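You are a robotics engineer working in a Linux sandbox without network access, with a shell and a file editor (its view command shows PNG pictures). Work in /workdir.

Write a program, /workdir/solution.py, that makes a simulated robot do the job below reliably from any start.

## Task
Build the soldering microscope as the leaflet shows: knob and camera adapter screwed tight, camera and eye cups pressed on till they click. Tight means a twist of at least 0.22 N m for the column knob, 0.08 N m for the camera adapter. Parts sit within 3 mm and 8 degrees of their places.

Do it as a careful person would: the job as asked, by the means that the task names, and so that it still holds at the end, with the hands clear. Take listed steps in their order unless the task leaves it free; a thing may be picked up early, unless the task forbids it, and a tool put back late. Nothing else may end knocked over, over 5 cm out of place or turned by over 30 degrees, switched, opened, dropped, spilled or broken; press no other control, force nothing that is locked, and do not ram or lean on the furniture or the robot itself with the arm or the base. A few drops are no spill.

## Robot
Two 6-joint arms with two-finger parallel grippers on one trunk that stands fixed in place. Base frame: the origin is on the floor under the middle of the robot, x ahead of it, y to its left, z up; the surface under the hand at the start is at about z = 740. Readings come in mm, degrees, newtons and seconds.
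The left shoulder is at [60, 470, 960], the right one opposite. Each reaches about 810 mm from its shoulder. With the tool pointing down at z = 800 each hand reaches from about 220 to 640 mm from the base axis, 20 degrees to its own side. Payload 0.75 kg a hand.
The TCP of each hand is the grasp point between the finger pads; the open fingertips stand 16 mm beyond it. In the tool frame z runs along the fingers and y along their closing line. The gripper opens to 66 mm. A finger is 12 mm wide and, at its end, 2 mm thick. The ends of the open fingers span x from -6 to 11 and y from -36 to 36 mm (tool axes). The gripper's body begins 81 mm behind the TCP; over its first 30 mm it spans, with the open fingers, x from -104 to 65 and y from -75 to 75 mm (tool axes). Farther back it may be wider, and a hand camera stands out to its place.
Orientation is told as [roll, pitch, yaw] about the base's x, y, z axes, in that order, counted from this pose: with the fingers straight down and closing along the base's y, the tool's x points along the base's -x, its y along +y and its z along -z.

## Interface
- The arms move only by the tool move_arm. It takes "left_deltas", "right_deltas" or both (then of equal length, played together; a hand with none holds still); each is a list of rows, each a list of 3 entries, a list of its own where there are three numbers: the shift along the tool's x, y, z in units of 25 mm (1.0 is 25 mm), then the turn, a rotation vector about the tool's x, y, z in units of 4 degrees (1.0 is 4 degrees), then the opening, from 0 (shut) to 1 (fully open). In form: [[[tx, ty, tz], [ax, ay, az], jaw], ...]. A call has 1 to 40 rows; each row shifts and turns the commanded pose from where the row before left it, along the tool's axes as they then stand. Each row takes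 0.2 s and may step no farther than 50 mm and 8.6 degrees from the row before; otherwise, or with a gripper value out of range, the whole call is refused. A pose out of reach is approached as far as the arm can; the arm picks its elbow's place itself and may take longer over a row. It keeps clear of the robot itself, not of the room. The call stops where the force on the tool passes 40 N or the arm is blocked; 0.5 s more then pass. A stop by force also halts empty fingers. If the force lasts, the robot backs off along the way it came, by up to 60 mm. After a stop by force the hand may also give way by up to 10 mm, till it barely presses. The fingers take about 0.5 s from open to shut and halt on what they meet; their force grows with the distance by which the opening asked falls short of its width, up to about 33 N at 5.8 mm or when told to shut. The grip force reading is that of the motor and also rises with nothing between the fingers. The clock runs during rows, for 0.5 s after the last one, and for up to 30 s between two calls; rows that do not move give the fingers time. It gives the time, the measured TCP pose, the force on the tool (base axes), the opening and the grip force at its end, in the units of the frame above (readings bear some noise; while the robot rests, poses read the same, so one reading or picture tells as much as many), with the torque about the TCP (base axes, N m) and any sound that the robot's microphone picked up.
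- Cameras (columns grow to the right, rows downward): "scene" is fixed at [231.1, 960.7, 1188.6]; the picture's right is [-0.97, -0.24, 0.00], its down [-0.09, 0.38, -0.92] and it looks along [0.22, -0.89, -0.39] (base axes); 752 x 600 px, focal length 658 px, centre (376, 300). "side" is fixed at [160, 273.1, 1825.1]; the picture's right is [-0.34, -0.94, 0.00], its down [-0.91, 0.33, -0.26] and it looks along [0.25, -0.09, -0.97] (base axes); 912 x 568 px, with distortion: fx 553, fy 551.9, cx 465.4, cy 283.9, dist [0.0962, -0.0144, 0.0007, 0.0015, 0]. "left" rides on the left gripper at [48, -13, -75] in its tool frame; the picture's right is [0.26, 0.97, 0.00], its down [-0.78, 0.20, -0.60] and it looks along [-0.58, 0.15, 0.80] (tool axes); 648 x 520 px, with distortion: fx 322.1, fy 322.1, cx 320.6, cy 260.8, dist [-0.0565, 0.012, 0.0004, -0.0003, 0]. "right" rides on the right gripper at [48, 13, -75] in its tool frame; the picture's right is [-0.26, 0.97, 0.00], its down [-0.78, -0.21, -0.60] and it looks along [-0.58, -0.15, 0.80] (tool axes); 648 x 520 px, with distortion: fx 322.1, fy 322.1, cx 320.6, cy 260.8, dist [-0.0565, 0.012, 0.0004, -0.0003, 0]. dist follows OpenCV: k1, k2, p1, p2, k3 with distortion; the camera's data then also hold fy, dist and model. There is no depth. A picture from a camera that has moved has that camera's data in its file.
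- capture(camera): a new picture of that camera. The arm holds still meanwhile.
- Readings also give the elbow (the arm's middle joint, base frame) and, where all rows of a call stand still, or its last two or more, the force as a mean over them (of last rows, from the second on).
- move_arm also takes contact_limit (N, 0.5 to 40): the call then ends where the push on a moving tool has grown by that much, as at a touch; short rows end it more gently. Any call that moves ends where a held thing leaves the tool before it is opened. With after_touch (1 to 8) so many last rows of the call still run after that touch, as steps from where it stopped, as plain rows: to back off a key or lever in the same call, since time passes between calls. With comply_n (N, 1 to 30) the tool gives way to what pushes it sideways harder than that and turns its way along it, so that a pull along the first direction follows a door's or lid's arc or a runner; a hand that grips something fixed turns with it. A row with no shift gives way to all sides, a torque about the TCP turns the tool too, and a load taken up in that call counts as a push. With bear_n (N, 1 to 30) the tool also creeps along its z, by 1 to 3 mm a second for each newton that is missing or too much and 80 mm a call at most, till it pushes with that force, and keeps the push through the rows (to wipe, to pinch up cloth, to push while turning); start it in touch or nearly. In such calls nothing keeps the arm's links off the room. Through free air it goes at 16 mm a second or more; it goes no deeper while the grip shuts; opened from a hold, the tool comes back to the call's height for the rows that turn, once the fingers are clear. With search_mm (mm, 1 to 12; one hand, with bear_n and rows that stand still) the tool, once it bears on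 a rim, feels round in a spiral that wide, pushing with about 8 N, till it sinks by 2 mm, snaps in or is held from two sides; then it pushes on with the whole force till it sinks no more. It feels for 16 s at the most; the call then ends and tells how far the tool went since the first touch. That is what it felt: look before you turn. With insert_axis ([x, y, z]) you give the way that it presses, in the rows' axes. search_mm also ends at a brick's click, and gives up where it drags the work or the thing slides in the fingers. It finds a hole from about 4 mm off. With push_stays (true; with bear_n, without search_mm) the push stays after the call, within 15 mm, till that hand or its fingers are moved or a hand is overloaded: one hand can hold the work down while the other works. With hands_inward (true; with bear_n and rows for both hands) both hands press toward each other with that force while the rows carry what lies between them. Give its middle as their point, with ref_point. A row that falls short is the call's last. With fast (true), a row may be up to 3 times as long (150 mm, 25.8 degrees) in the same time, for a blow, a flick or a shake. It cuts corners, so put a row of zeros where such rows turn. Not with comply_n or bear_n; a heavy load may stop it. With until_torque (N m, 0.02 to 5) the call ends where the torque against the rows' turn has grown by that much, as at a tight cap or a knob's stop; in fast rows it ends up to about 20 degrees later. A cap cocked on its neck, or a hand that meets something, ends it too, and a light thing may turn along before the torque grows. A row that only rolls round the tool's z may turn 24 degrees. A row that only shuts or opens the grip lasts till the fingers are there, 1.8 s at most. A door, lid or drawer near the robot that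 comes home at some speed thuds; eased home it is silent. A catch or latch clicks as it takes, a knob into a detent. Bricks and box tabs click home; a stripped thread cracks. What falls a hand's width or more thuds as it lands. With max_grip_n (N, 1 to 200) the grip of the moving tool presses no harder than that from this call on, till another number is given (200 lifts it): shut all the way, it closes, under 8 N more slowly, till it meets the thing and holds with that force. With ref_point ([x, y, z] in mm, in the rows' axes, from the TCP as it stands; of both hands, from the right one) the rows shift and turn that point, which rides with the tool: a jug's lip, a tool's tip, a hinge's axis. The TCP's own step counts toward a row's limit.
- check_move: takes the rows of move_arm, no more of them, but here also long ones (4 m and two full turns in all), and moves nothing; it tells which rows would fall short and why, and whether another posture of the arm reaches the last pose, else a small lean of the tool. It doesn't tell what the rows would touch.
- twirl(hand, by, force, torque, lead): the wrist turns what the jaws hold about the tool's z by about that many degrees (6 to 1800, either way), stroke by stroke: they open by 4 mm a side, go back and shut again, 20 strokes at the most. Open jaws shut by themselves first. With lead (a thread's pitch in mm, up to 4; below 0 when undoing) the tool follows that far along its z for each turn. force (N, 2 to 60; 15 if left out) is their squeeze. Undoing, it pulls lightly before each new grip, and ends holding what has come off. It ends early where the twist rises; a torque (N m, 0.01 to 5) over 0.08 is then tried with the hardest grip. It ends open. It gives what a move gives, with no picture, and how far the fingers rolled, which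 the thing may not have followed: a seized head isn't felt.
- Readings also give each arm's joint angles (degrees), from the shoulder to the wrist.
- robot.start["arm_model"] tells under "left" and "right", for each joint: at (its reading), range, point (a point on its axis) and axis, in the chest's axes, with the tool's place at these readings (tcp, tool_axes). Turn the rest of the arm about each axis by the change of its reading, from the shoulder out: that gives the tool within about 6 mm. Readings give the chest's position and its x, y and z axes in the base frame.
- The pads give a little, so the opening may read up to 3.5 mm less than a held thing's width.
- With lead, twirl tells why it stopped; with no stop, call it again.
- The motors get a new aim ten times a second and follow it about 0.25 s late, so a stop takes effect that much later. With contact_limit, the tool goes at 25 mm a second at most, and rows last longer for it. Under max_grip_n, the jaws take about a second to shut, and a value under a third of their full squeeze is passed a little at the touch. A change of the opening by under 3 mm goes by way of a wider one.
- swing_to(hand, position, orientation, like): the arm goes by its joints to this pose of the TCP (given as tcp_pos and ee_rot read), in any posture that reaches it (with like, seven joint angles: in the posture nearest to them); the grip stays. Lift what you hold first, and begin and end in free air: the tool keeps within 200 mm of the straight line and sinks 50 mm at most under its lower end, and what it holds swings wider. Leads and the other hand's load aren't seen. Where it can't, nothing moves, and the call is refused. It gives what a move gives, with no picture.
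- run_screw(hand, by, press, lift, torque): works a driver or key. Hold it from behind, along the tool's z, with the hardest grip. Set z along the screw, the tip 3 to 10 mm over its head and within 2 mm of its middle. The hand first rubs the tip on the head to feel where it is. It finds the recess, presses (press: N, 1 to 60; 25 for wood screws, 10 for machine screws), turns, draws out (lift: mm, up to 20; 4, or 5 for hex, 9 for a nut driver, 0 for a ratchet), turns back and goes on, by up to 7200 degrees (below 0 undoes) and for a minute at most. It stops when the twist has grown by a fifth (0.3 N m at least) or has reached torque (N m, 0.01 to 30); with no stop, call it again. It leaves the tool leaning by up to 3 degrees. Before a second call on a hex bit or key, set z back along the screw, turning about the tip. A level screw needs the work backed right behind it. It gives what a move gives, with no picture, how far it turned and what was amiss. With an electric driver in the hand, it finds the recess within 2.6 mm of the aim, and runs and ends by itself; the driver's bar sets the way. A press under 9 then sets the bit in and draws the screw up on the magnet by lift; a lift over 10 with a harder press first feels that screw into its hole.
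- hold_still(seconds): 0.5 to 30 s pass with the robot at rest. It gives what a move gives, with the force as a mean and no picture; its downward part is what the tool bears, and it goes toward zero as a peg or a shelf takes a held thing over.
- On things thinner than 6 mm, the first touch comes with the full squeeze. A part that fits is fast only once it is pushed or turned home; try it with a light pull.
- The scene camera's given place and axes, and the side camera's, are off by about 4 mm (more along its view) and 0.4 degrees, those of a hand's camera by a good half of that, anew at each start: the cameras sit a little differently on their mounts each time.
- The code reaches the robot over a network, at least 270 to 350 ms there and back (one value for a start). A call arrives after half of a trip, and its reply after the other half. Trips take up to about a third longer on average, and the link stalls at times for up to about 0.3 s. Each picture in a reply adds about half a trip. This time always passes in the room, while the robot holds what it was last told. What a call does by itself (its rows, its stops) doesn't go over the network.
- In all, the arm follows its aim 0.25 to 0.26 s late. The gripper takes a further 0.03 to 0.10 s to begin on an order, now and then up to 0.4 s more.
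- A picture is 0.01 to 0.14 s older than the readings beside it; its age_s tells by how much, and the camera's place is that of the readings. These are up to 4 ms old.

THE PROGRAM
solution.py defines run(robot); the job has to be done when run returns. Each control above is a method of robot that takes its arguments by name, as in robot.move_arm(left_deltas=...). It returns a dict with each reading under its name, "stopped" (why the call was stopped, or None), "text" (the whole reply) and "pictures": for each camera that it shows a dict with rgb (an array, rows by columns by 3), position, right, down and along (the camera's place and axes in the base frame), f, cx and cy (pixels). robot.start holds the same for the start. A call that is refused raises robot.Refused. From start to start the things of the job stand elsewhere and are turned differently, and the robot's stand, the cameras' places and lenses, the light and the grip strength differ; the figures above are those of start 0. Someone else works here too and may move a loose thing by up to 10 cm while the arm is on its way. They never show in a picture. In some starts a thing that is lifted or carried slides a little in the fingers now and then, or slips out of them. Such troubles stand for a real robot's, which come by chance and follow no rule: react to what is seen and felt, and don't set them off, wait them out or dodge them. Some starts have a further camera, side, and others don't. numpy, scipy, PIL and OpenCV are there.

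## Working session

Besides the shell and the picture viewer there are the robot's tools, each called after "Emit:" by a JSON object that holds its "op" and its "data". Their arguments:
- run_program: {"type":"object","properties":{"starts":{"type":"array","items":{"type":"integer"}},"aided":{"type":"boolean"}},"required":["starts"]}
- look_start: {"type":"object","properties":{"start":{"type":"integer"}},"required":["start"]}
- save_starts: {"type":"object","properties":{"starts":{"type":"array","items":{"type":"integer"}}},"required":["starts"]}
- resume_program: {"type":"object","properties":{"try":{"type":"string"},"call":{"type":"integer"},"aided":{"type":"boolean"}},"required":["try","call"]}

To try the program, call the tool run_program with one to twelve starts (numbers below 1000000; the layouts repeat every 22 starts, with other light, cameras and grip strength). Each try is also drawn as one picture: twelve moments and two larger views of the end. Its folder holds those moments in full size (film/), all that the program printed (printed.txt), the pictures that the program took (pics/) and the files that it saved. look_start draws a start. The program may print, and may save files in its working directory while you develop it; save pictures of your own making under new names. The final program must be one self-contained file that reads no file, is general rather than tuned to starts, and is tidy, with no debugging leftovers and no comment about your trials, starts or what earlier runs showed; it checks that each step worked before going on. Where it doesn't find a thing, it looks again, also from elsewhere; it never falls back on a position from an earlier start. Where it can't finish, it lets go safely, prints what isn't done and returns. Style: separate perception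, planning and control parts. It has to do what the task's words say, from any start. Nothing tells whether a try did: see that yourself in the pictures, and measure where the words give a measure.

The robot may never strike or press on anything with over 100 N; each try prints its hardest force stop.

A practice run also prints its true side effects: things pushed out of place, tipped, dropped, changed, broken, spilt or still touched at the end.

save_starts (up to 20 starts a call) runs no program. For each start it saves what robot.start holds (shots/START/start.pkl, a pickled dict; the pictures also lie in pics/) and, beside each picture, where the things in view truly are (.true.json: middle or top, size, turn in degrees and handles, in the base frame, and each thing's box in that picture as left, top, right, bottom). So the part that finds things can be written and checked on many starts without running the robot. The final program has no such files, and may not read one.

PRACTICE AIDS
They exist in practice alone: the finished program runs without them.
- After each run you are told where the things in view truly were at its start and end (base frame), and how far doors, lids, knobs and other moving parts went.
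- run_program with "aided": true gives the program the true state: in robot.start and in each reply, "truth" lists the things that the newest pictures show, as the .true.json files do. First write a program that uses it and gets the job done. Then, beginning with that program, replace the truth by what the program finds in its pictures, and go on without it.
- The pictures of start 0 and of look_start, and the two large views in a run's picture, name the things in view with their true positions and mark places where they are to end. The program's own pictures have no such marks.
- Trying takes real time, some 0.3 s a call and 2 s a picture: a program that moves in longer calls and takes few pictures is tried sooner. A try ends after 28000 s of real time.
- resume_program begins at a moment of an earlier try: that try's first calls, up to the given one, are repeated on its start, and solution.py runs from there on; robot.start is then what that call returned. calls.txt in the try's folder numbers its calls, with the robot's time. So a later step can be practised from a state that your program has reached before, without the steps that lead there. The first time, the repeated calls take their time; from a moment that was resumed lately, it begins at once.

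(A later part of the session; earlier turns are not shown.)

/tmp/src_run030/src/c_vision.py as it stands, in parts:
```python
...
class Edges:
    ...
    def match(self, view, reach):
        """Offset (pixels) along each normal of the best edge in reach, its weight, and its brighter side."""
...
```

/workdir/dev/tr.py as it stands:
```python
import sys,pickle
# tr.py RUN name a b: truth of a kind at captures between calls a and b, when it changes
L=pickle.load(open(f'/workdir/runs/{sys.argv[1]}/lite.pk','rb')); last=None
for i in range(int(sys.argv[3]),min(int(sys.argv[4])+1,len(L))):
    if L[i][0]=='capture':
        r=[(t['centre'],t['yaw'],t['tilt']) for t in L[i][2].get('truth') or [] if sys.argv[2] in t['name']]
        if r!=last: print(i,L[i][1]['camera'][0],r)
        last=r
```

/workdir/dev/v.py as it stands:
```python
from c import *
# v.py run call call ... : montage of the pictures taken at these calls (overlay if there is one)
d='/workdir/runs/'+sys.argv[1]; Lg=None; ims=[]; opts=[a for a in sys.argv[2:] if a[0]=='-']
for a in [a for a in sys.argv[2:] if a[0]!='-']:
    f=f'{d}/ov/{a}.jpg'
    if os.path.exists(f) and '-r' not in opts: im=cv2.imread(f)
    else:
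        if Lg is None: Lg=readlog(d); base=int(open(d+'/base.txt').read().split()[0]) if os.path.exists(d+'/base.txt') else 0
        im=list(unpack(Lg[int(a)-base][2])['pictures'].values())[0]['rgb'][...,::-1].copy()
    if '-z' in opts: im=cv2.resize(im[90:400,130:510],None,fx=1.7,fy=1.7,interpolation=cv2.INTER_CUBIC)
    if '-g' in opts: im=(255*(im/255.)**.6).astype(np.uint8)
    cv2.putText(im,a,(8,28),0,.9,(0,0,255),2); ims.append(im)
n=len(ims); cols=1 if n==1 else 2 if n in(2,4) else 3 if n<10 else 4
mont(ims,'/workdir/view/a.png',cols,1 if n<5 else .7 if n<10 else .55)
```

View /workdir/view/a.png

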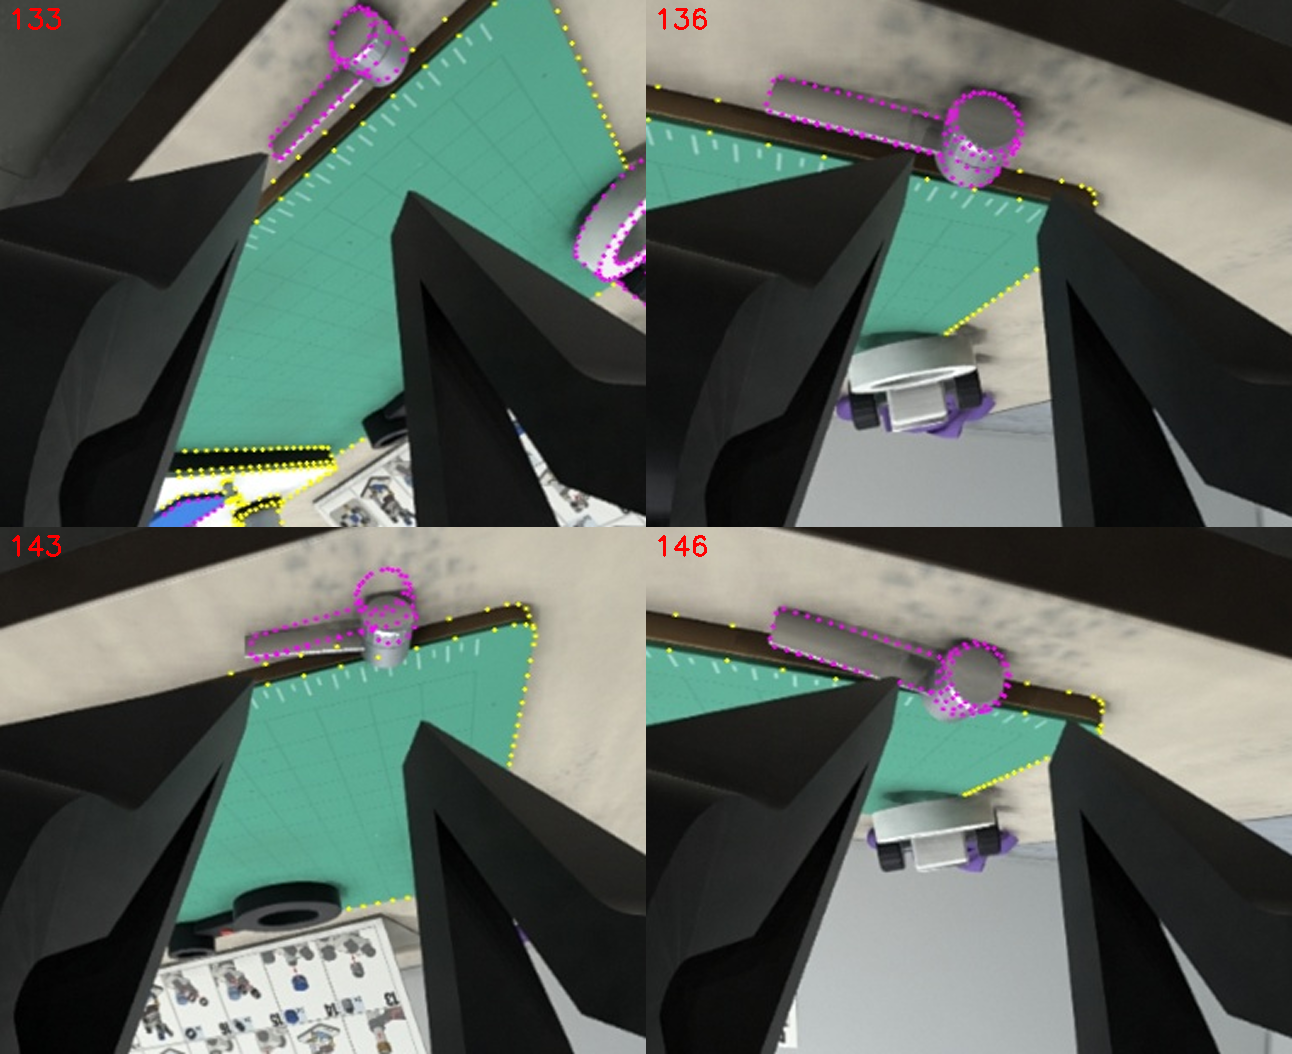

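```bash
cd /workdir && python - <<'EOF'
import re,glob,collections,numpy as np
rows=[]
for f in glob.glob('runs/030_start*/notes.txt'):
    kind=None;first=False
    for l in open(f):
        m=re.match(r'(\d+) == (.*?) (left|right)',l)
        if m: kind=m[2]
        m=re.match(r'(\d+) inspect (?:T\((...)(...)(...)\))?\[(\d+)/(\d+)',l)
        if m: rows.append((kind,int(m[5]),int(m[6]),f.split('start')[1][:-10],m[1],[m[2],m[3],m[4]]))
print(len(rows))
for r in sorted(rows,key=lambda r:r[1]/max(r[2],1)):
    if r[1]/max(r[2],1)<0.62 or r[2]<30: print(r[0][:10],r[1],r[2],'%.2f'%(r[1]/max(r[2],1)),'s',r[3],r[4],''.join(x or '' for x in r[5]),end=' | ')
EOF
echo; sed -n 150,420p src/c_vision.py
```

```text
654
eyepiece 0 0 0.00 s 8 799  -1 -1  1 | eyepiece 0 0 0.00 s 8 800  -1 -1  1 | eyepiece 0 0 0.00 s 8 801  -1 -1  1 | eye cup 0 0 0.00 s 12 922  | prism head 24 260 0.09 s 21 678   2-35  0 | prism head 43 260 0.17 s 13 638   0 24  3 | focus arm 49 260 0.19 s 16 500 -55 42 32 | spot lamp 31 130 0.24 s 12 378  -1-15 13 | spot lamp 57 208 0.27 s 2 152   1  6 -0 | spot lamp 43 121 0.36 s 1 180   0 -3  0 | stage clip 14 31 0.45 s 13 183 -34389-23 | spot lamp 65 138 0.47 s 2 148   1  7 -0 | stage clip 53 112 0.47 s 3 143  -8 -3  1 | spot lamp 70 143 0.49 s 16 183   4  0  7 | spot lamp 73 142 0.51 s 16 181   4  0  7 | spot lamp 89 173 0.51 s 12 375  -1-15 13 | spot lamp 67 128 0.52 s 16 192  -2 -1 -3 | camera ada 122 230 0.53 s 16 837  -3 -1 -1 | stage clip 39 73 0.53 s 20 120   1 -3 -2 | camera ada 129 240 0.54 s 11 640  -2  2  1 | stage clip 80 139 0.58 s 20 163  -1 -2  2 | column kno 100 173 0.58 s 11 455  -2  3 -1 | camera ada 94 159 0.59 s 20 606   2 -2  0 | camera ada 68 115 0.59 s 11 637  -2  2 -1 | spot lamp 136 228 0.60 s 16 195  -1 -1 -1 | spot lamp 111 183 0.61 s 16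 186  -3 -1 -2 | camera ada 108 176 0.61 s 11 600  -1  2  1 | camera ada 140 228 0.61 s 12 749  -2 -2 -0 | stage clip 83 135 0.61 s 3 146  -3 -5  0 | stage clip 9 9 1.00 s 13 180 -34388-23 | 
        score = peak * strength ** 2 * np.exp(-0.5 * (steps[1:-1] / reach) ** 2)
        rows, best = np.arange(len(self)), score.argmax(1)
        before, top, after = (response[rows, best + k] for k in range(3))
        offset = steps[best + 1] + 0.25 * (before - after) / np.minimum(before - 2 * top + after, -1e-6)
        weight = np.where((score[rows, best] > 0) & (top > 5), strength[rows, best], 0.0)
        return offset, weight, np.sign(gradient[rows, best + 1].sum(1))

    def best_shift(self, view, reach, rolls=(0.0,)):
        """Score, shift of the picture (pixels) and roll about the edges' middle that match best."""
        step = max(1.0, reach / 14)
        image = cv2.GaussianBlur(view.image, (0, 0), 0.6 * step)
        axis = np.arange(-reach, reach + 0.1, step)
        shifts = np.stack(np.meshgrid(axis, axis), -1).reshape(-1, 2)
        middle, best = self.uv.mean(0), (-1.0, shifts[0], 0.0)
        for roll in rolls:
            turn = rot_z(roll)[:2, :2]
            places = ((self.uv - middle) @ turn.T + middle)[:, None] + shifts
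            across = (self.normal @ turn.T * step)[:, None]
            response = self.response(sample(image, places + across) - sample(image, places - across))
            score = (response / (response + 35.0) * view.inside(places, 1)).mean(0)
            score *= 1 - 0.12 * (shifts ** 2).sum(1) / reach ** 2
            best = max(best, (score.max(), shifts[score.argmax()], roll), key=lambda entry: entry[0])
        return best

    def gradient(self, view):
        """Change of each point's place across its edge (pixels) with its place in space."""
        moved = view.project(self.points[:, None] + 0.05 * np.eye(3))
        return np.einsum("nkc,nc->nk", moved - self.uv[:, None], self.normal) / 0.05


def twist_rows(gradient, points, origin):
    """Change of the edges' places with a twist about origin."""
    return np.c_[gradient, np.radians(np.cross(points - origin, gradient))]


class JoinedEdges(Edges):
    """An even choice of points from several sets of edges."""

    def __init__(self, sets, limit=220):
        total = sum(len(edges) for edges in sets)
        keep = np.linspace(0, total - 1, min(limit, total)).astype(int)
        for name in ("points", "uv", "normal", "contrast", "sure"):
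            setattr(self, name, np.concatenate([getattr(edges, name) for edges in sets])[keep])


class FingerEdges(Edges):
    """The straight contours of the hand's own fingers, for a view whose pose is in the tool frame."""

    def __init__(self, view, opening):
        lines = ((TIP_FRONT, TIP_BACK, np.linspace(0.2, 0.8, 8)), (TIP_BACK, BACK_EDGE, np.linspace(0.04, 1, 30)),
                 (TIP_FRONT, FRONT_EDGE, np.linspace(0.05, 0.9, 24)))
        points = both_fingers(np.concatenate([a + np.outer(run, b - a) for a, b, run in lines]), opening)
        tangent = both_fingers(np.concatenate([np.tile(unit(b - a), (len(run), 1)) for a, b, run in lines]), 0)
        inside = both_fingers(np.tile([4.0, 2.0, 5.0], (len(points) // 2, 1)), opening)
        self.set_points(view, points, tangent, unit(points - inside), np.full(points.shape, 100.0))


def robust_step(rows, offsets, weights, scales, information, pull):
    """Least squares that discounts far offsets, with a prior given as information and its pull."""
    step = np.zeros(len(pull))
    for share in (1.0, 0.7, 0.5):
        weighted = rows * (weights / (1 + ((offsets - rows @ step) / (share * scales)) ** 2) ** 2)[:, None]
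        total = information + rows.T @ weighted
        step = np.linalg.solve(total, pull + weighted.T @ offsets)
    return step, total


def fit_mount(hand, sights):
    """Pose of a hand's camera in the tool frame, from (view, opening) pairs that show its fingers."""
    mount, information = nominal_mount(hand), np.linalg.inv(spread(2.5, 0.25))
    for reach in (0, 12, 8, 5, 3, 2, 2):
        blocks = []
        for view, opening in sights:
            kept, view.pose = view.pose, mount
            edges = FingerEdges(view, opening)
            if reach:
                offset, weight, _ = edges.match(view, reach)
            else:
                offset, weight = edges.normal @ edges.best_shift(view, 26)[1], 0.01
            rows = -twist_rows(edges.gradient(view), edges.points, view.eye)
            blocks.append((rows, offset, weight * view.inside(edges.uv)))
            view.pose = kept
        pull = information @ twist_between(mount, nominal_mount(hand))
        rows, offsets, weights = (np.concatenate(column) for column in zip(*blocks))
        mount = nudged(mount, robust_step(rows, offsets, weights, reach or 60, information, pull)[0])
    return mount


class Fit:
    """Adjusts cameras and uncertain things till the things' edges lie on those of the pictures.

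    A carried thing rides with the first view's camera, and a seated thing with what bears it.
    """

    def __init__(self, views, things, world, carried=None):
        self.views, self.things, self.world, self.carried = views, things, world, carried
        self.movers = [m for m in list(views) + list(things) if m.cov is not None]
        count = 6 * len(self.movers)
        self.prior, self.moved = np.eye(count + len(views)) / 0.2 ** 2, np.zeros(count + len(views))
        for mover in self.movers:
            self.prior[self.slot(mover), self.slot(mover)] = np.linalg.inv(mover.cov)
        self.cov = np.linalg.inv(self.prior)
        self.tallies = []

    def slot(self, mover):
        index = 6 * self.movers.index(mover)
        return slice(index, index + 6)

    def cov_of(self, mover):
        return self.cov[self.slot(mover), self.slot(mover)]

    def sightings(self):
        """For each thing in each view: its edges and their change with the unknowns."""
        found = []
        for thing in self.things:
            solid, others = thing.solid, self.world.solids(without=[thing])
            for view in self.views:
                if view.inside(view.project(apply(thing.pose, thing.kind.skin[::5]))).any():
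                    edges = Edges(view, solid, others)
                    if len(edges) > 8:
                        gradient, rows = edges.gradient(view), np.zeros((len(edges), len(self.moved)))
                        if view.cov is not None:
                            rows[:, self.slot(view)] = -twist_rows(gradient, edges.points, view.eye)
                        if thing is self.carried:
                            rows[:, self.slot(self.views[0])] += twist_rows(gradient, edges.points, self.views[0].eye)
                        for mover in thing.stack:
                            if mover in self.movers:
                                rows[:, self.slot(mover)] = twist_rows(gradient, edges.points, mover.middle)
                        found.append((view, thing, edges, rows))
        return found

    def doubt(self, rows):
        """How far (pixels) edges may lie from where they are expected."""
        return 3.5 * math.sqrt(np.einsum("ni,ij,nj->n", rows, self.cov, rows).mean())

    def solve(self, blocks):
        rows, offsets, weights, scales = (np.concatenate([np.broadcast_to(b[k], b[0].shape[:1 + (k == 0)]) for b in blocks])
                                          for k in range(4))
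        step, information = robust_step(rows, offsets, weights, scales, self.prior, -self.prior @ self.moved)
        self.cov = np.linalg.inv(information)
        self.moved[:6 * len(self.movers)] += step[:6 * len(self.movers)]
        for mover in reversed(self.movers):
            before = mover.pose
            mover.nudge(step[self.slot(mover)])
            if self.carried is not None and mover is self.views[0]:
                self.carried.pose = mover.pose @ inverse(before) @ self.carried.pose
        return step

    def shift_roughly(self, groups):
        """Moves each group of sightings of one view as a whole to where it matches best."""
        blocks = []
        for group in groups:
            view, rows = group[0][0], np.concatenate([entry[3] for entry in group])
            reach = min(self.doubt(rows), 60.0)
            if reach > 4:
                rolls = np.arange(-6, 6.1, 2) if reach > 25 and group[0][1].cov is None else (0.0,)
                chosen = JoinedEdges([entry[2] for entry in group])
                _, shift, roll = chosen.best_shift(view, reach, rolls)
                edges = JoinedEdges([entry[2] for entry in group], len(rows))
                motion = (edges.uv - chosen.uv.mean(0)) @ (rot_z(roll)[:2, :2].T - np.eye(2)) + shift
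                blocks.append((rows, (edges.normal * motion).sum(1), 4 / len(rows) / max(1.5, reach / 12) ** 2, 1e3))
        if blocks:
            self.solve(blocks)
        return bool(blocks)

    def run(self, rough=True):
        found = self.sightings()
        if rough:
            groups = [[s for s in found if s[0] is view and s[1].cov is None] for view in self.views]
            if self.shift_roughly([group for group in groups if group]):
                found = self.sightings()
            if self.shift_roughly([[s] for s in found if s[1].cov is not None]):
                found = self.sightings()
        reaches = {(view, thing): min(self.doubt(rows) + 1, 12.0) for view, thing, _, rows in found}
        for round_ in range(7):
            if not found:
                break
            blocks = []
            for view, thing, edges, rows in found:
                reach = max(reaches.get((view, thing), 2.0) * 0.65 ** round_, 2.0)
                offset, weight, brighter = edges.match(view, reach)
                rows[:, 6 * len(self.movers) + self.views.index(view)] = -brighter
                noise = math.hypot(0.5, 0.12 / view.pixel_size(thing.middle))
                blocks.append((rows, offset, weight * min(1.0, 70 / len(edges)) / noise ** 2, reach))
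            step = self.solve(blocks)
            change = max(np.abs(block[0] @ step).mean() for block in blocks)
            if round_ == 6 or (round_ > 0 and change < 0.35 and max(block[3] for block in blocks) < 3):
                self.judge(found, blocks, step)
                break
            found = self.sightings()
        return self

    def judge(self, found, blocks, step):
        for (view, thing, _, _), (rows, offset, weight, _) in zip(found, blocks):
            close = np.abs(offset - rows @ step) < max(1.0, 0.45 / view.pixel_size(thing.middle))
            self.tallies.append((view, thing, (close & (weight > 0)).sum(), len(offset)))

    def tally(self, things, views=None):
        """How many edge points of some things were found in some views, and how many were expected."""
        counts = [entry[2:] for entry in self.tallies if entry[1] in things and entry[0] in (views or self.views)]
        return np.sum(counts + [(0, 0)], 0)

    def support(self, thing, views=None):
        """The share of a thing's edge points that were found."""
        found, expected = self.tally([thing], views)
        return found / max(expected, 1)

    def misses(self, thing, views=None, share=0.35):
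        """Whether a thing should show well in the views, but does not."""
        found, expected = self.tally([thing], views)
        return expected > 25 and found < share * expected


def best_place(thing, places, cov, views, world):
    """Fits a thing from each of some poses and leaves it at the best; returns the support that it has there."""
    kept, trials = [(view, view.pose) for view in views], []
    for place in places:
        thing.move_to(place)
        thing.allow(cov)
        found, expected = Fit(views, [thing], world).run().tally([thing])
        trials.append((found / (expected + 10), thing.pose))
        for view, where in kept:
            view.pose = where
    support, place = max(trials, key=lambda trial: trial[0])
    thing.move_to(place)
    return support


def has_swung(thing, fit):
    """Looks whether a seated part that a fit did not find has turned on its seat, and if so leaves it there."""
    (found, expected), where = fit.tally([thing]), thing.pose
    if thing.kind not in SWINGING or expected < 100 or found > 0.4 * expected:
        return False
    places = [thing.swung(side * turn) for side in (1, -1) for turn in (5, 12, 21, 32, 45)]
    support = best_place(thing, places, spread(0.3, (0.2, 0.2, 3.0)), fit.views, fit.world)
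    note("SWUNG?", thing.kind.name, found / expected, support, yaw_of(inverse(where) @ thing.pose))
    if support < 0.6:
        thing.move_to(where)
    return support >= 0.6


def keep_what_shows(fit, things, before):
    """Leaves things, bearers first, as fitted if they showed well, and else as they were before on what bears them."""
    def shows(thing):
        return fit.support(thing) > (0.68 if thing.seated and thing.kind.is_round else 0.5) or any(map(shows, thing.riders))

    for thing in things:
        if not shows(thing):
            thing.pose = (thing.bearer.pose @ inverse(before[thing.bearer]) if thing.seated else pose()) @ before[thing]
        if thing.seated:
            thing.settle()


class Hold:
    """A thing between the fingers: its pose in the tool frame as last seen, and as it came to rest there."""

    FIRM, SLIPPED = spread((0.9, 0.4, 0.9), (0.8, 1.5, 0.8)), spread((4, 0.6, 4), (2.5, 5, 2.5))

    def __init__(self, thing, place, contact):
        self.thing, self.place, self.rest, self.contact = thing, place, place, contact

    def ready(self, tool):
        """Readies the thing for a fit in which it has not slipped."""
        self.thing.pose = tool @ self.rest
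        self.thing.cov = moved_cov(self.FIRM, tool @ pose(self.contact), self.thing.middle)

    def has_slipped(self, fit, mount):
        """Whether a slide, or a turn about the closing line, explains the views of a fit clearly better."""
        thing, views = self.thing, fit.views
        kept = [(mover, mover.pose, mover.cov) for mover in (thing, *views)]
        found, expected = fit.tally([thing])
```

```bash
cd /workdir && sed -n 420,525p src/c_vision.py; grep -B3 -A12 "^1[45][0-9] == spot" runs/030_start2/notes.txt | cut -c1-150 | head -30; grep -B8 -A3 "^180 SETBACK" runs/030_start1/notes.txt | cut -c1-150
```

```text
        found, expected = fit.tally([thing])
        least_support = best = found / (expected + 4) + 0.1
        tool = views[0].pose @ inverse(mount)
        grip = tool @ pose(self.contact)
        for pivot in (0, 9, -9, 18, -18, 28, -28, 40, -40):
            if best > (0.88 if pivot == 0 else 0.72):
                break
            for view, where, _ in kept[1:]:
                view.pose, view.cov = where, fit.cov_of(view)
            thing.pose = turned_about(tool @ self.place, grip[:3, 3], rot_vec(pivot * grip[:3, 1]))
            thing.cov = moved_cov(self.SLIPPED, grip, thing.middle)
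            found, expected = Fit(views, [thing], fit.world, thing).run().tally([thing])
            if found / (expected + 4) > max(best, 0.55):
                best, self.rest = found / (expected + 4), mount @ inverse(views[0].pose) @ thing.pose
        for mover, where, cov in kept:
            mover.pose, mover.cov = where, cov
        if best > least_support:
            note("SLIP", f"{least_support - 0.1:.2f} {best:.2f}", twist_between(self.place @ pose(thing.kind.middle), self.rest @ pose(thing.kind.middle)))
        return best > least_support

    def take_in(self, fit, mount):
        if fit.support(self.thing) > 0.4:
            self.place = mount @ inverse(fit.views[0].pose) @ self.thing.pose


class Calibration:
    """Running estimate of how an arm's true tool pose differs from the one that its motors read.

    The unknowns: shift and tilt of the arm's foot, an offset for each joint, the sag of four joints under
    the arm's weight, an offset of the tool, and a rest that holds only near the latest picture.
    """

    DEVIATIONS = np.r_[12, 12, 5, 0.15, 0.15, 1.2, 1.2, 1.2, 2.5, 2.5, 2.5, 1, 1, 0.7, 0.7, [0.3] * 3, [0.15] * 3,
                       [0.5] * 3, [0.12] * 3]
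    SHIFT, TILT, OFFSET, SAG, TOOL, REST = (slice(a, b) for a, b in ((0, 3), (3, 5), (5, 11), (11, 15), (15, 21), (21, 27)))

    def __init__(self, hand):
        self.hand, self.mount, self.is_mounted = hand, nominal_mount(hand), False
        self.value, self.cov = np.zeros(len(self.DEVIATIONS)), np.diag(self.DEVIATIONS ** 2)
        self.latest = pose()

    def nearness(self, T):
        gap = twist_between(self.latest, T)
        return math.exp(-(norm(gap[:3]) / 200) ** 2 - (norm(gap[3:]) / 30) ** 2)

    def foot(self):
        root = shoulder(self.hand)
        return shifted(turned_about(pose(), root, rot_vec(np.r_[self.value[self.TILT], 0])), self.value[self.SHIFT])

    def true_joints(self, q):
        q = q + self.value[self.OFFSET]
        q[..., 1:5] += self.value[self.SAG] * gravity_loads(self.hand, q)
        return q

    def tool(self, q):
        """True tool pose at the joint readings q."""
        T = self.foot() @ forward(self.hand, self.true_joints(q)) @ nudged(pose(), self.value[self.TOOL])
        return nudged(T, self.value[self.REST] * self.nearness(T))

    def joints(self, T):
        """Joint readings at which the tool truly has the pose T; None if it is out of reach."""
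        T = nudged(T, -self.value[self.REST] * self.nearness(T))
        q = joints_for(self.hand, inverse(self.foot()) @ T @ inverse(nudged(pose(), self.value[self.TOOL])))
        if np.isnan(q).any():
            return None
        q[1:5] -= self.value[self.SAG] * gravity_loads(self.hand, q)
        return q - self.value[self.OFFSET]

    def rough_joints(self, poses):
        """The same for many poses, to a degree or so; NaN where they are out of reach."""
        return joints_for(self.hand, inverse(self.foot()) @ poses) - self.value[self.OFFSET]

    def bodies(self, postures):
        """True tool poses, to a millimetre or so, and points on the arm's links, for many postures."""
        tools, joints, axes = chain(self.hand, self.true_joints(postures))
        return self.foot() @ tools, link_skin(joints + self.value[self.SHIFT], axes)

    def place(self, view, q):
        """Gives a picture taken at q its camera's expected pose, and returns how that depends on the unknowns."""
        share, rest = self.nearness(self.tool(q)), self.REST
        self.latest = self.tool(q)
        self.value[rest] *= share
        self.cov[rest] *= share
        self.cov[:, rest] *= share
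        self.cov[rest, rest] += np.diag(self.DEVIATIONS[rest] ** 2) * (1.01 - share ** 2)
        T = self.tool(q)
        view.pose = T @ self.mount
        _, points, axes = chain(self.hand, self.true_joints(q))

        def shifts(directions):
            return np.c_[directions, 0 * directions]

        def turns(directions, through):
            return np.c_[np.radians(np.cross(directions, view.eye - through)), directions]

        joints, own, base = turns(axes, points), T[:3, :3].T, np.eye(3)
        change = np.r_[shifts(base), turns(base[:2], points[0]), joints, joints[1:5] * gravity_loads(self.hand, q)[:, None],
                       shifts(own), turns(own, T[:3, 3]), shifts(base), turns(base, T[:3, 3])].T
        view.cov = change @ self.cov @ change.T
        return change

    def learn(self, change, twist, prior, posterior):
        """Takes in that a fit moved the camera by a twist and narrowed its covariance."""
        gain = self.cov @ change.T @ np.linalg.inv(prior)
        self.value += gain @ twist
        self.cov -= gain @ (prior - posterior) @ gain.T
140 pressed (-0.1 0.4 -8.2) h -0.2 (0.1 -0.0 0.2) F (-3.2 5.7 4.1) 
145 left T(  0  2  1)[130/159 bg 432/512 | 83/109 bg 435/507]  (0.3 -0.3 -7.4) h 0.6 (-0.7 -0.3 0.4) F (7.6 -9.1 -2.4) 
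145 DONE 2 stage clip
145 == spot lamp right True 17.6 40.0
148 inspect T(  1  7 -0)[65/138 bg 200/231] prism head [188 219] camera [0 0] zoom body [0 0]
152 inspect T(  1  6 -0)[57/208 bg 32/51 | 63/135 bg 12/12]
152 SETBACK the spot lamp is not where it was
160 searched []
160 == spot lamp right True 25.6 20.0
162 inspect T( -0  2 -0)[135/154 bg 118/133] prism head [0 0] camera [ 89 104] zoom body [0 0]
166 inspect T(  0  2 -0)[210/260 bg 23/24 | 139/154 bg 29/29]
167 in (0.4 0.3 1.0) 
168 shut 25.6 25.1
170 held T( -0  2  1)[216/260 bg 22/22] (-0.8 -0.5 -1.7 2.7 -0.7 -1.8)
173 above T( -0  2  0)[181/260 bg 409/485] (0.2 -0.4 30.4) h 44.4 (-0.3 0.4 -0.7) F (-5.7 -4.0 0.3) 
177 hover T(  1  1  1)[178/260 bg 381/441 | 74/118 bg 433/509] (-0.8 1.0 12.6) h 26.6 (0.5 0.0 0.4) F (1.9 0.4 1.4) 
168 try (0.0 0.0) (0.2 0.1 -4.8) h 9.2 (0.1 -0.1 0.2) F (1.1 -1.3 2.1) 
170 look T( -0 -1  1)[110/132 bg 98/99 | 86/110 bg 260/282] (0.1 0.3 -4.8) h 9.2 (0.0 -0.1 0.1) F (1.1 -1.3 2.1) 
171 slid (-0.4 -0.3 -11.6) h 2.4 (0.1 0.1 0.3) F (-4.6 4.9 3.3) 
172 pressed (-0.0 0.0 -14.0) h -0.0 (-0.3 -0.1 0.0) F (-0.8 0.7 9.3) 
177 left T( -0 -1  0)[114/122 bg 295/298 | 135/159 bg 292/323]  (-0.4 -0.3 -13.9) h 0.1 (-0.6 -0.3 0.3) F (8.1 -7.1 -3.8) 
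177 DONE 3 spot lamp
177 == spot lamp right False 25.6 30.0
180 inspect T(  0 -3  0)[43/121 bg 212/228] eye cup [83 92] spacer sleeve [0 0] prism head [100 107]
180 SETBACK the spot lamp is not where it was
188 searched []
188 == spot lamp right False 25.6 10.0
190 inspect T(  1 -1 -0)[129/147 bg 251/267] eye cup [85 91] spacer sleeve [53 63] guard lens [0 0]
```

```bash
cd /workdir && grep -n -B4 -A2 "SETBACK\|searched\|surveyed" runs/030_start13/notes.txt | cut -c1-130 | head -40; python dev/tr.py 030_start13 clip 100 260 | head; cat runs/030_start13/states.txt | head -5 | tr '\n' ';'; cat dev/fd.py
```

```text
46-142 inspect T( -0  0  1)[155/171 bg 24/24 | 96/111 bg 21/21]
47-143 in (0.1 0.2 0.7) 
48-144 shut 15.8 14.7
49-146 held T(  1  0  1)[176/207 bg 21/22] (0.1 0.2 -0.2 -0.4 0.4 -0.2)
50:147 SETBACK the stage clip slipped from the fingers
51:157 searched []
52-157 == ring light left False 27.4 40.0
53-160 inspect T(  0  1 -0)[231/260 bg 476/564] stage clip [ 8 65] spot lamp [52 67] focus arm [0 0]
54:160 SETBACK the stage clip is not where it was
55:168 searched []
56-168 == stage clip left True 15.8 50.0
57-170 inspect T(-204334-19)[36/111 bg 89/105] focus arm [38 38] spot lamp [0 0] ring light [38 40]
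58:170 SETBACK the stage clip is not where it was
59:178 searched []
60-178 == stage clip left False 15.8 10.0
61-180 inspect T(-34388-23)[9/9 bg 292/331] focus arm [224 260] ring light [24 25] spot lamp [0 0]
--
64-185 shut 15.8 11.8
65-187 held T(-37389 22)[14/65 bg 62/68] (0.0 0.0 0.0 0.0 0.0 0.0)
66-191 down (-1.4 -2.2 0.8 -0.4 -0.4 -0.5) (-4.0 2.9 9.4)
67-195 inspect T(-184118-17)[20/87 bg 199/329] spot lamp [ 31 122] eye cup [0 0] ring light [149 186]
68:195 SETBACK the stage clip is not where it was
69-195 GAVE UP the stage clip could not be fitted
70:203 searched ['spot lamp']
71:260 surveyed []
72-260 == spot lamp right True 25.6 10.0
73-262 inspect T(  1  2 -0)[106/123 bg 615/661] eye cup [0 0] camera [11 11] zoom body [232 260]
--
93-305 down (0.5 -1.7 -0.0 -0.1 -0.2 -0.0) (-5.2 3.5 -0.7)
94-309 inspect T( -0  1 -0)[211/260 bg 110/123] prism head [81 92] eye cup [0 0] eyepiece [0 0]
95-309 == spot lamp left True 17.6 60.0
96-312 inspect T(  1  0 -0)[98/131 bg 404/515] stage clip [ 19 108] eye cup [28 28] ring light [13 13]
97:312 SETBACK the stage clip is not where it was
98:320 searched []
99-320 == spot lamp left True 17.6 70.0
100-322 inspect T(  1  0  0)[113/140 bg 602/671] eye cup [0 0] ring light [46 57] zoom body [109 132]
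--
259-625 == prism head right True 58.0 0.2
260-628 inspect T(  0  0  1)[221/260 bg 19/19] camera adapter [0 0] stage clip [0 0] eyepiece [0 0]
261-632 inspect T(  0  0  0)[214/260 bg 0/0 | 229/260 bg 20/20]
101 r [([386.0, 118.0, 757.0], -75.0, 0), ([274.0, 4.0, 748.0], 161.0, 0)]
117 r [([386.0, 118.0, 757.0], -75.0, 0), ([274.0, 3.0, 798.0], 160.0, 0)]
119 r [([386.0, 118.0, 757.0], -75.0, 0), ([476.0, -144.0, 815.0], -88.0, 5)]
122 r [([386.0, 118.0, 757.0], -75.0, 0), ([476.0, -145.0, 801.0], -90.0, 5)]
123 l [([386.0, 118.0, 757.0], -75.0, 0), ([476.0, -145.0, 800.0], -90.0, 5)]
125 r [([386.0, 118.0, 757.0], -75.0, 0), ([477.0, -143.0, 788.0], -89.0, 2)]
126 l [([386.0, 118.0, 757.0], -75.0, 0), ([477.0, -143.0, 787.0], -89.0, 2)]
128 r [([386.0, 118.0, 757.0], -75.0, 0), ([477.0, -142.0, 781.0], -93.0, 7)]
129 l [([386.0, 118.0, 757.0], -75.0, 0), ([476.0, -142.0, 780.0], -93.0, 7)]
135 r [([386.0, 118.0, 757.0], -75.0, 0), ([476.0, -143.0, 775.0], -93.0, 0)]
stock 58;0done 107;1done 136;3done 290;4done 348;from c import *
# fd.py RUN [kind] : reruns the finder on the survey of a run, and lists the rival guesses
run=sys.argv[1]; d='/workdir/runs/'+run; s=int(run.split('start')[1])
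os.makedirs('/tmp/fd',exist_ok=True); os.chdir('/tmp/fd')
b=Builder(Replay(d)); L._ns['note']=lambda *a:None
old=Finder.fit
def fit(s,g):
    old(s,g)
    if len(sys.argv)>2 and sys.argv[2] in g.kind.name: print('   ',g.kind.name,apply(g.fitted,g.kind.middle).round(),g.fitted[:3,2],f'score {g.score:.0f} share {g.share:.2f} support {g.support:.2f} worth {g.worth:.0f}')
Finder.fit=fit
t0=time.time(); b.shop.take_stock(); T=truth(s)
for t in b.world.parts:
    if t.pose is None: print('MISSING',t.kind.name); continue
    c=[x for x in T if t.kind.name in x['name']]
    if c and t.kind is not CAMERA:
        x=min(c,key=lambda x:norm(x['centre']-t.middle)); tilt=angle_between(t.pose[:3,2],UP)
        if t.kind.reversible: tilt=min(tilt,180-tilt); x['tilt']=min(x['tilt'],180-x['tilt'])
        if norm(x['centre']-t.middle)>7 or abs(tilt-x['tilt'])>12: print('OFF',t.kind.name,t.middle-x['centre'],round(tilt),x['tilt'])
print(run,'cpu',round(time.time()-t0))
```

```bash
cd /workdir && python dev/tr.py 030_start13 clip 146 260 | head -4; python dev/v.py 030_start13 151 153 155 157 162 164 -r
```

```text
146 r [([386.0, 117.0, 805.0], -75.0, 0), ([476.0, -143.0, 775.0], -93.0, 0)]
151 r [([505.0, -86.0, 774.0], 79.0, 90), ([476.0, -143.0, 775.0], -93.0, 0)]
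```

View /workdir/view/a.png

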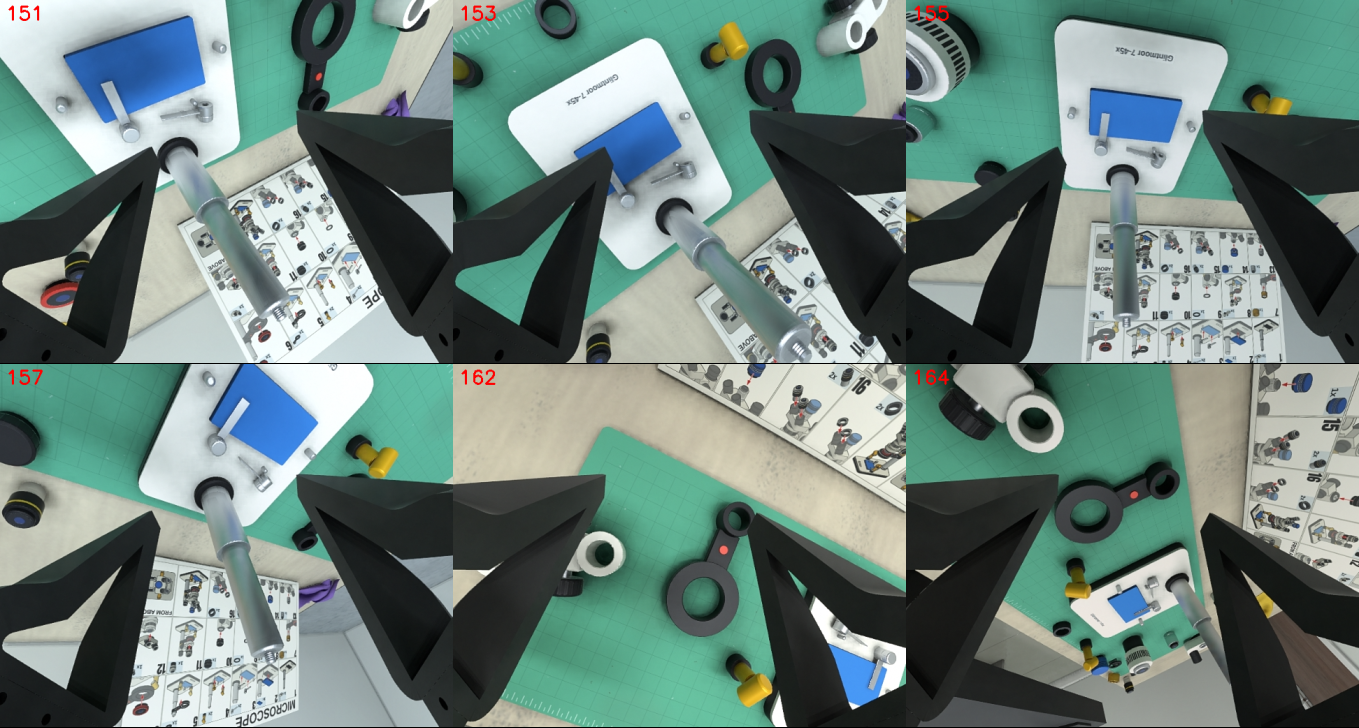

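```bash
cd /workdir && cat dev/yw.py; python dev/yw.py 030 6done 8done 9done 10done 12done 13done 18done alldone; grep -h "^[0-9]* range" runs/030_start*/notes.txt | awk '{printf "%s/%s/%s ",$3,$4,$5}'; echo; grep -h "poke\|review" runs/030_start2/notes.txt | cut -c1-200 | head -16
```

```text
import sys,glob,pickle,re,numpy as np
# yw.py RUN: true yaws of stand / ring light / focus arm / head at the end of each step
for d in sorted(glob.glob(f'/workdir/runs/{sys.argv[1]}_start*'),key=lambda d:int(d.split('start')[1])):
    L=pickle.load(open(d+'/lite.pk','rb')); st=dict(l.split() for l in open(d+'/states.txt'))
    def at(n,name,z=850):
        for i in range(n,max(n-40,0),-1):
            if L[i][0]=='capture':
                r=[t for t in L[i][2].get('truth') or [] if name in t['name'] and t['centre'][2]>z]
                if r: return r
    out=d[-7:]
    for k,n in st.items():
        if k not in sys.argv[2:]: continue
        n=int(n); p,r,f,h=(at(n,*a) for a in(('plate',763),('ring light',),('focus arm',),('prism',)))
        out+=f" | {k[:-4]}: "+' '.join(f"{(t[0]['yaw']+90+45)%90-45:3.0f}" if t else '  -' for t in(p,r,f))
        out+=(f" ({p[0]['centre'][0]:.0f},{p[0]['centre'][1]:.0f})" if p else '')
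    print(out)
_start0 | 6:   0  -3   - (504,39) | 8:   0  -3   0 (504,39) | 9:   0  -3   0 (504,39) | 10:   0  -4  -2 (504,40) | 12:   0  -4  -1 (504,39) | 13:   0  -4   0 (504,38) | 18:   0  -4   0 (504,38) | all:   0  -3   0 (504,37)
_start1 | 6:   0   0   - (504,39) | 8:   0   1   0 (504,40) | 9:   0   1   0 (504,40) | 10:   0  -1  -2 (504,40) | 12:   0  -1  -2 (504,40) | 13:   0  -1  -3 (505,41) | 18:   0  -1  -3 (505,41) | all:   0   0  -2 (506,40)
_start2 | 6:   0   2   - (503,-59) | 8:   0   4   0 (503,-59) | 9:   0   3  -1 (503,-59) | 10:   0   2  -2 (504,-59) | 12:   0   2  -2 (504,-59) | 13:   0   2  -1 (504,-60) | 18:   0   2  -1 (504,-60) | all:   0   2  -1 (505,-60)
_start3 | 6:   0   1   - (553,-110) | 8:   0   2  -1 (553,-110) | 9:   0   1  -1 (554,-110) | 10:   0  -1  -3 (554,-110) | 12:   0  -1  -4 (554,-110) | 13:   0   0  -3 (555,-111) | 18:   0   0  -3 (555,-111) | all:   0   0  -2 (555,-111)
_start8 | 6:   0   0   - (454,-210) | 8:   0   0   1 (454,-210) | 9:   0   0   2 (454,-210) | 10:   0  -1   1 (454,-210) | 12:   0  -1   0 (454,-210) | 13:   0   0   1 (454,-210) | 18:   0   0   1 (454,-210) | all:   0   0   1 (454,-210)
_start9 | 6:   0  -2   - (453,-10) | 8:   0  -3   0 (453,-10) | 9:   0  -4  -1 (453,-10) | 10:   0  -4  -2 (454,-9) | 12:   0  -4  -2 (454,-9) | 18:   0  -4   0 (454,-10) | all:   0  -2   2 (456,-12)
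start11 | 6:   0   1   - (453,-110) | 8:   0   1  -1 (453,-110) | 9:   0   1  -1 (453,-110) | 10:   0   0  -2 (453,-110) | 12:   0   0  -2 (453,-110) | 13:   0   0   0 (453,-111) | 18:   0   0   0 (453,-111) | all:   0   0   0 (453,-111)
start12 | 6:   0  -1   - (403,-10) | 8:   0  -1   0 (403,-10) | 9:   0  -1   0 (403,-10) | 10:   0  -2  -1 (403,-10) | 12:   0  -2  -1 (403,-10) | 13:   0  -2  -1 (403,-10) | 18:   0  -2  -1 (403,-10) | all:   0   0   1 (403,-10)
start13 | 6:   0   0   - (453,-109) | 8:   0   0   0 (453,-109) | 9:   0   1   1 (453,-109) | 10:   0  -1  -1 (453,-109) | 12:   0  -1   0 (453,-109) | 13:   0   0   0 (453,-110) | 18:   0   0   0 (453,-110) | all:   0   0   0 (453,-110)
start16 | 6:   0  -1   - (553,41) | 8:   0  -2   6 (553,41) | 9:   0  -2  13 (553,41) | 10:   0  -3  12 (553,41) | 12:   0  -3  12 (553,41) | 13:   0  -2  12 (555,41)
start20 | 6:   0   0   - (503,40) | 8:   0  -1  -1 (503,40) | 9:   0  -1  -1 (504,40) | 10:   0  -3  -3 (503,39) | 12:   0  -3  -3 (503,39) | 13:   0  -2  -2 (504,38) | 18:   0  -2  -2 (504,38) | all:   0  -2  -1 (505,37)
start21 | 6:   0  -1   - (553,-110) | 8:   0  -2   0 (553,-110) | 9:   0  -2  -1 (553,-110) | 10:   0  -4  -4 (552,-110) | 12:   0  -4  -4 (552,-110)
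10/-55/0.0 5/-55/0.0 10/-65/0.0 10/-85/0.0 10/-90/0.0 25/-90/0.0 10/-90/0.0 15/-90/0.0 25/-90/0.0 25/-90/0.0 10/-45/0.0 0/0/0.0 0/0/0.0 5/-20/0.0 15/-70/0.0 20/-85/0.0 0/-45/0.0 5/-50/0.0 10/-60/0.0 5/-65/0.0 15/-20/0.0 25/-90/0.0 25/-90/0.0 15/-70/0.0 20/-85/0.0 
859 review [bg 1097/1397 | bg 1189/1478] [-2.1, 1.5, 7.2] ring:2/0 focu:-1/0 head:-9/0 knob:266/0z965 adap:14/0z1012
863 poke T(  0  2 -0)[78/118 bg 290/392] 1.7 3.0 (1.3 10.4 0.3) (-7.1 4.6 2.9) ring:2/0 focu:-1/0 head:-9/0 knob:266/0z965 adap:14/0z1012
865 poke T(  0  1  0)[71/114 bg 288/375] 1.5 2.7 (1.6 1.4 -1.2) (-6.3 5.4 2.1) ring:2/0 focu:-1/0 head:-9/0 knob:266/0z965 adap:14/0z1012
867 poke T(  0  2 -0)[68/111 bg 286/372] 1.4 2.6 (0.7 1.4 -0.6) (-10.9 10.6 2.8) ring:2/0 focu:-1/0 head:-9/0 knob:266/0z965 adap:14/0z1012
869 poke T( -0  2  0)[76/110 bg 311/393] 1.5 2.7 (4.3 0.6 -0.7) (-9.8 7.1 2.8) ring:2/0 focu:-1/0 head:-8/0 knob:266/0z965 adap:14/0z1012
875 poke T(  1  1  0)[109/130 bg 232/299] 8.2 4.4 (-11.7 4.1 0.6) (-2.4 -4.3 1.0) ring:2/0 focu:-1/0 head:-8/0 knob:266/0z965 adap:14/0z1012
877 poke T(  0  1  0)[113/156 bg 252/324] 6.0 3.3 (-2.4 1.6 0.1) (-5.4 -4.6 2.7) ring:2/0 focu:-1/0 head:-6/0 knob:266/0z965 adap:16/0z1012
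879 poke T( -1  2 -0)[82/118 bg 230/318] 2.8 1.6 (1.0 2.6 1.2) (-3.8 -5.0 0.8) ring:2/0 focu:-1/0 head:-3/0 knob:266/0z965 adap:19/0z1012
881 poke T( -0  2  0)[123/153 bg 232/293] 0.7 0.4 (1.5 0.2 -1.0) (-3.5 -6.4 1.9) ring:2/0 focu:-1/0 head:-1/0 knob:266/0z965 adap:21/0z1012
886 poke T(  1 -2 -1)[87/108 bg 371/439] -5.3 9.0 (-0.1 -10.9 0.3) (-5.7 -2.7 2.4) ring:2/0 focu:-1/0 head:0/0 knob:266/0z965 adap:22/0z1012
888 poke T(  0 -1 -1)[77/99 bg 368/452] -5.2 8.7 (1.2 -3.4 -0.5) (-10.2 -5.7 3.2) ring:2/0 focu:-1/0 head:0/0 knob:266/0z965 adap:22/0z1012
890 poke T(  1 -1 -1)[75/96 bg 373/450] -4.4 7.5 (0.6 -3.0 -0.6) (-10.9 -10.9 3.9) ring:2/0 focu:-1/0 head:0/0 knob:266/0z965 adap:22/0z1012
892 poke T(  0  0 -1)[80/100 bg 370/459] -3.7 6.2 (4.0 -2.8 -1.5) (-8.3 -6.4 3.9) ring:2/0 focu:-1/0 head:0/0 knob:266/0z965 adap:22/0z1012
898 review [bg 997/1254 | bg 1124/1399] [-2.1, 1.2, -0.9] ring:2/0 focu:-1/0 head:0/0 knob:266/0z965 adap:22/0z1012
903 poke T( -0  2  0)[80/116 bg 278/389] 1.3 2.3 (0.8 9.6 -0.1) (-6.9 5.3 2.3) ring:2/0 focu:-1/0 head:0/0 knob:266/0z965 adap:22/0z1012
905 poke T( -0  2  0)[71/109 bg 279/371] 1.2 2.1 (0.4 1.0 0.1) (-10.0 9.5 2.9) ring:2/0 focu:-1/0 head:0/0 knob:266/0z965 adap:22/0z1012
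```

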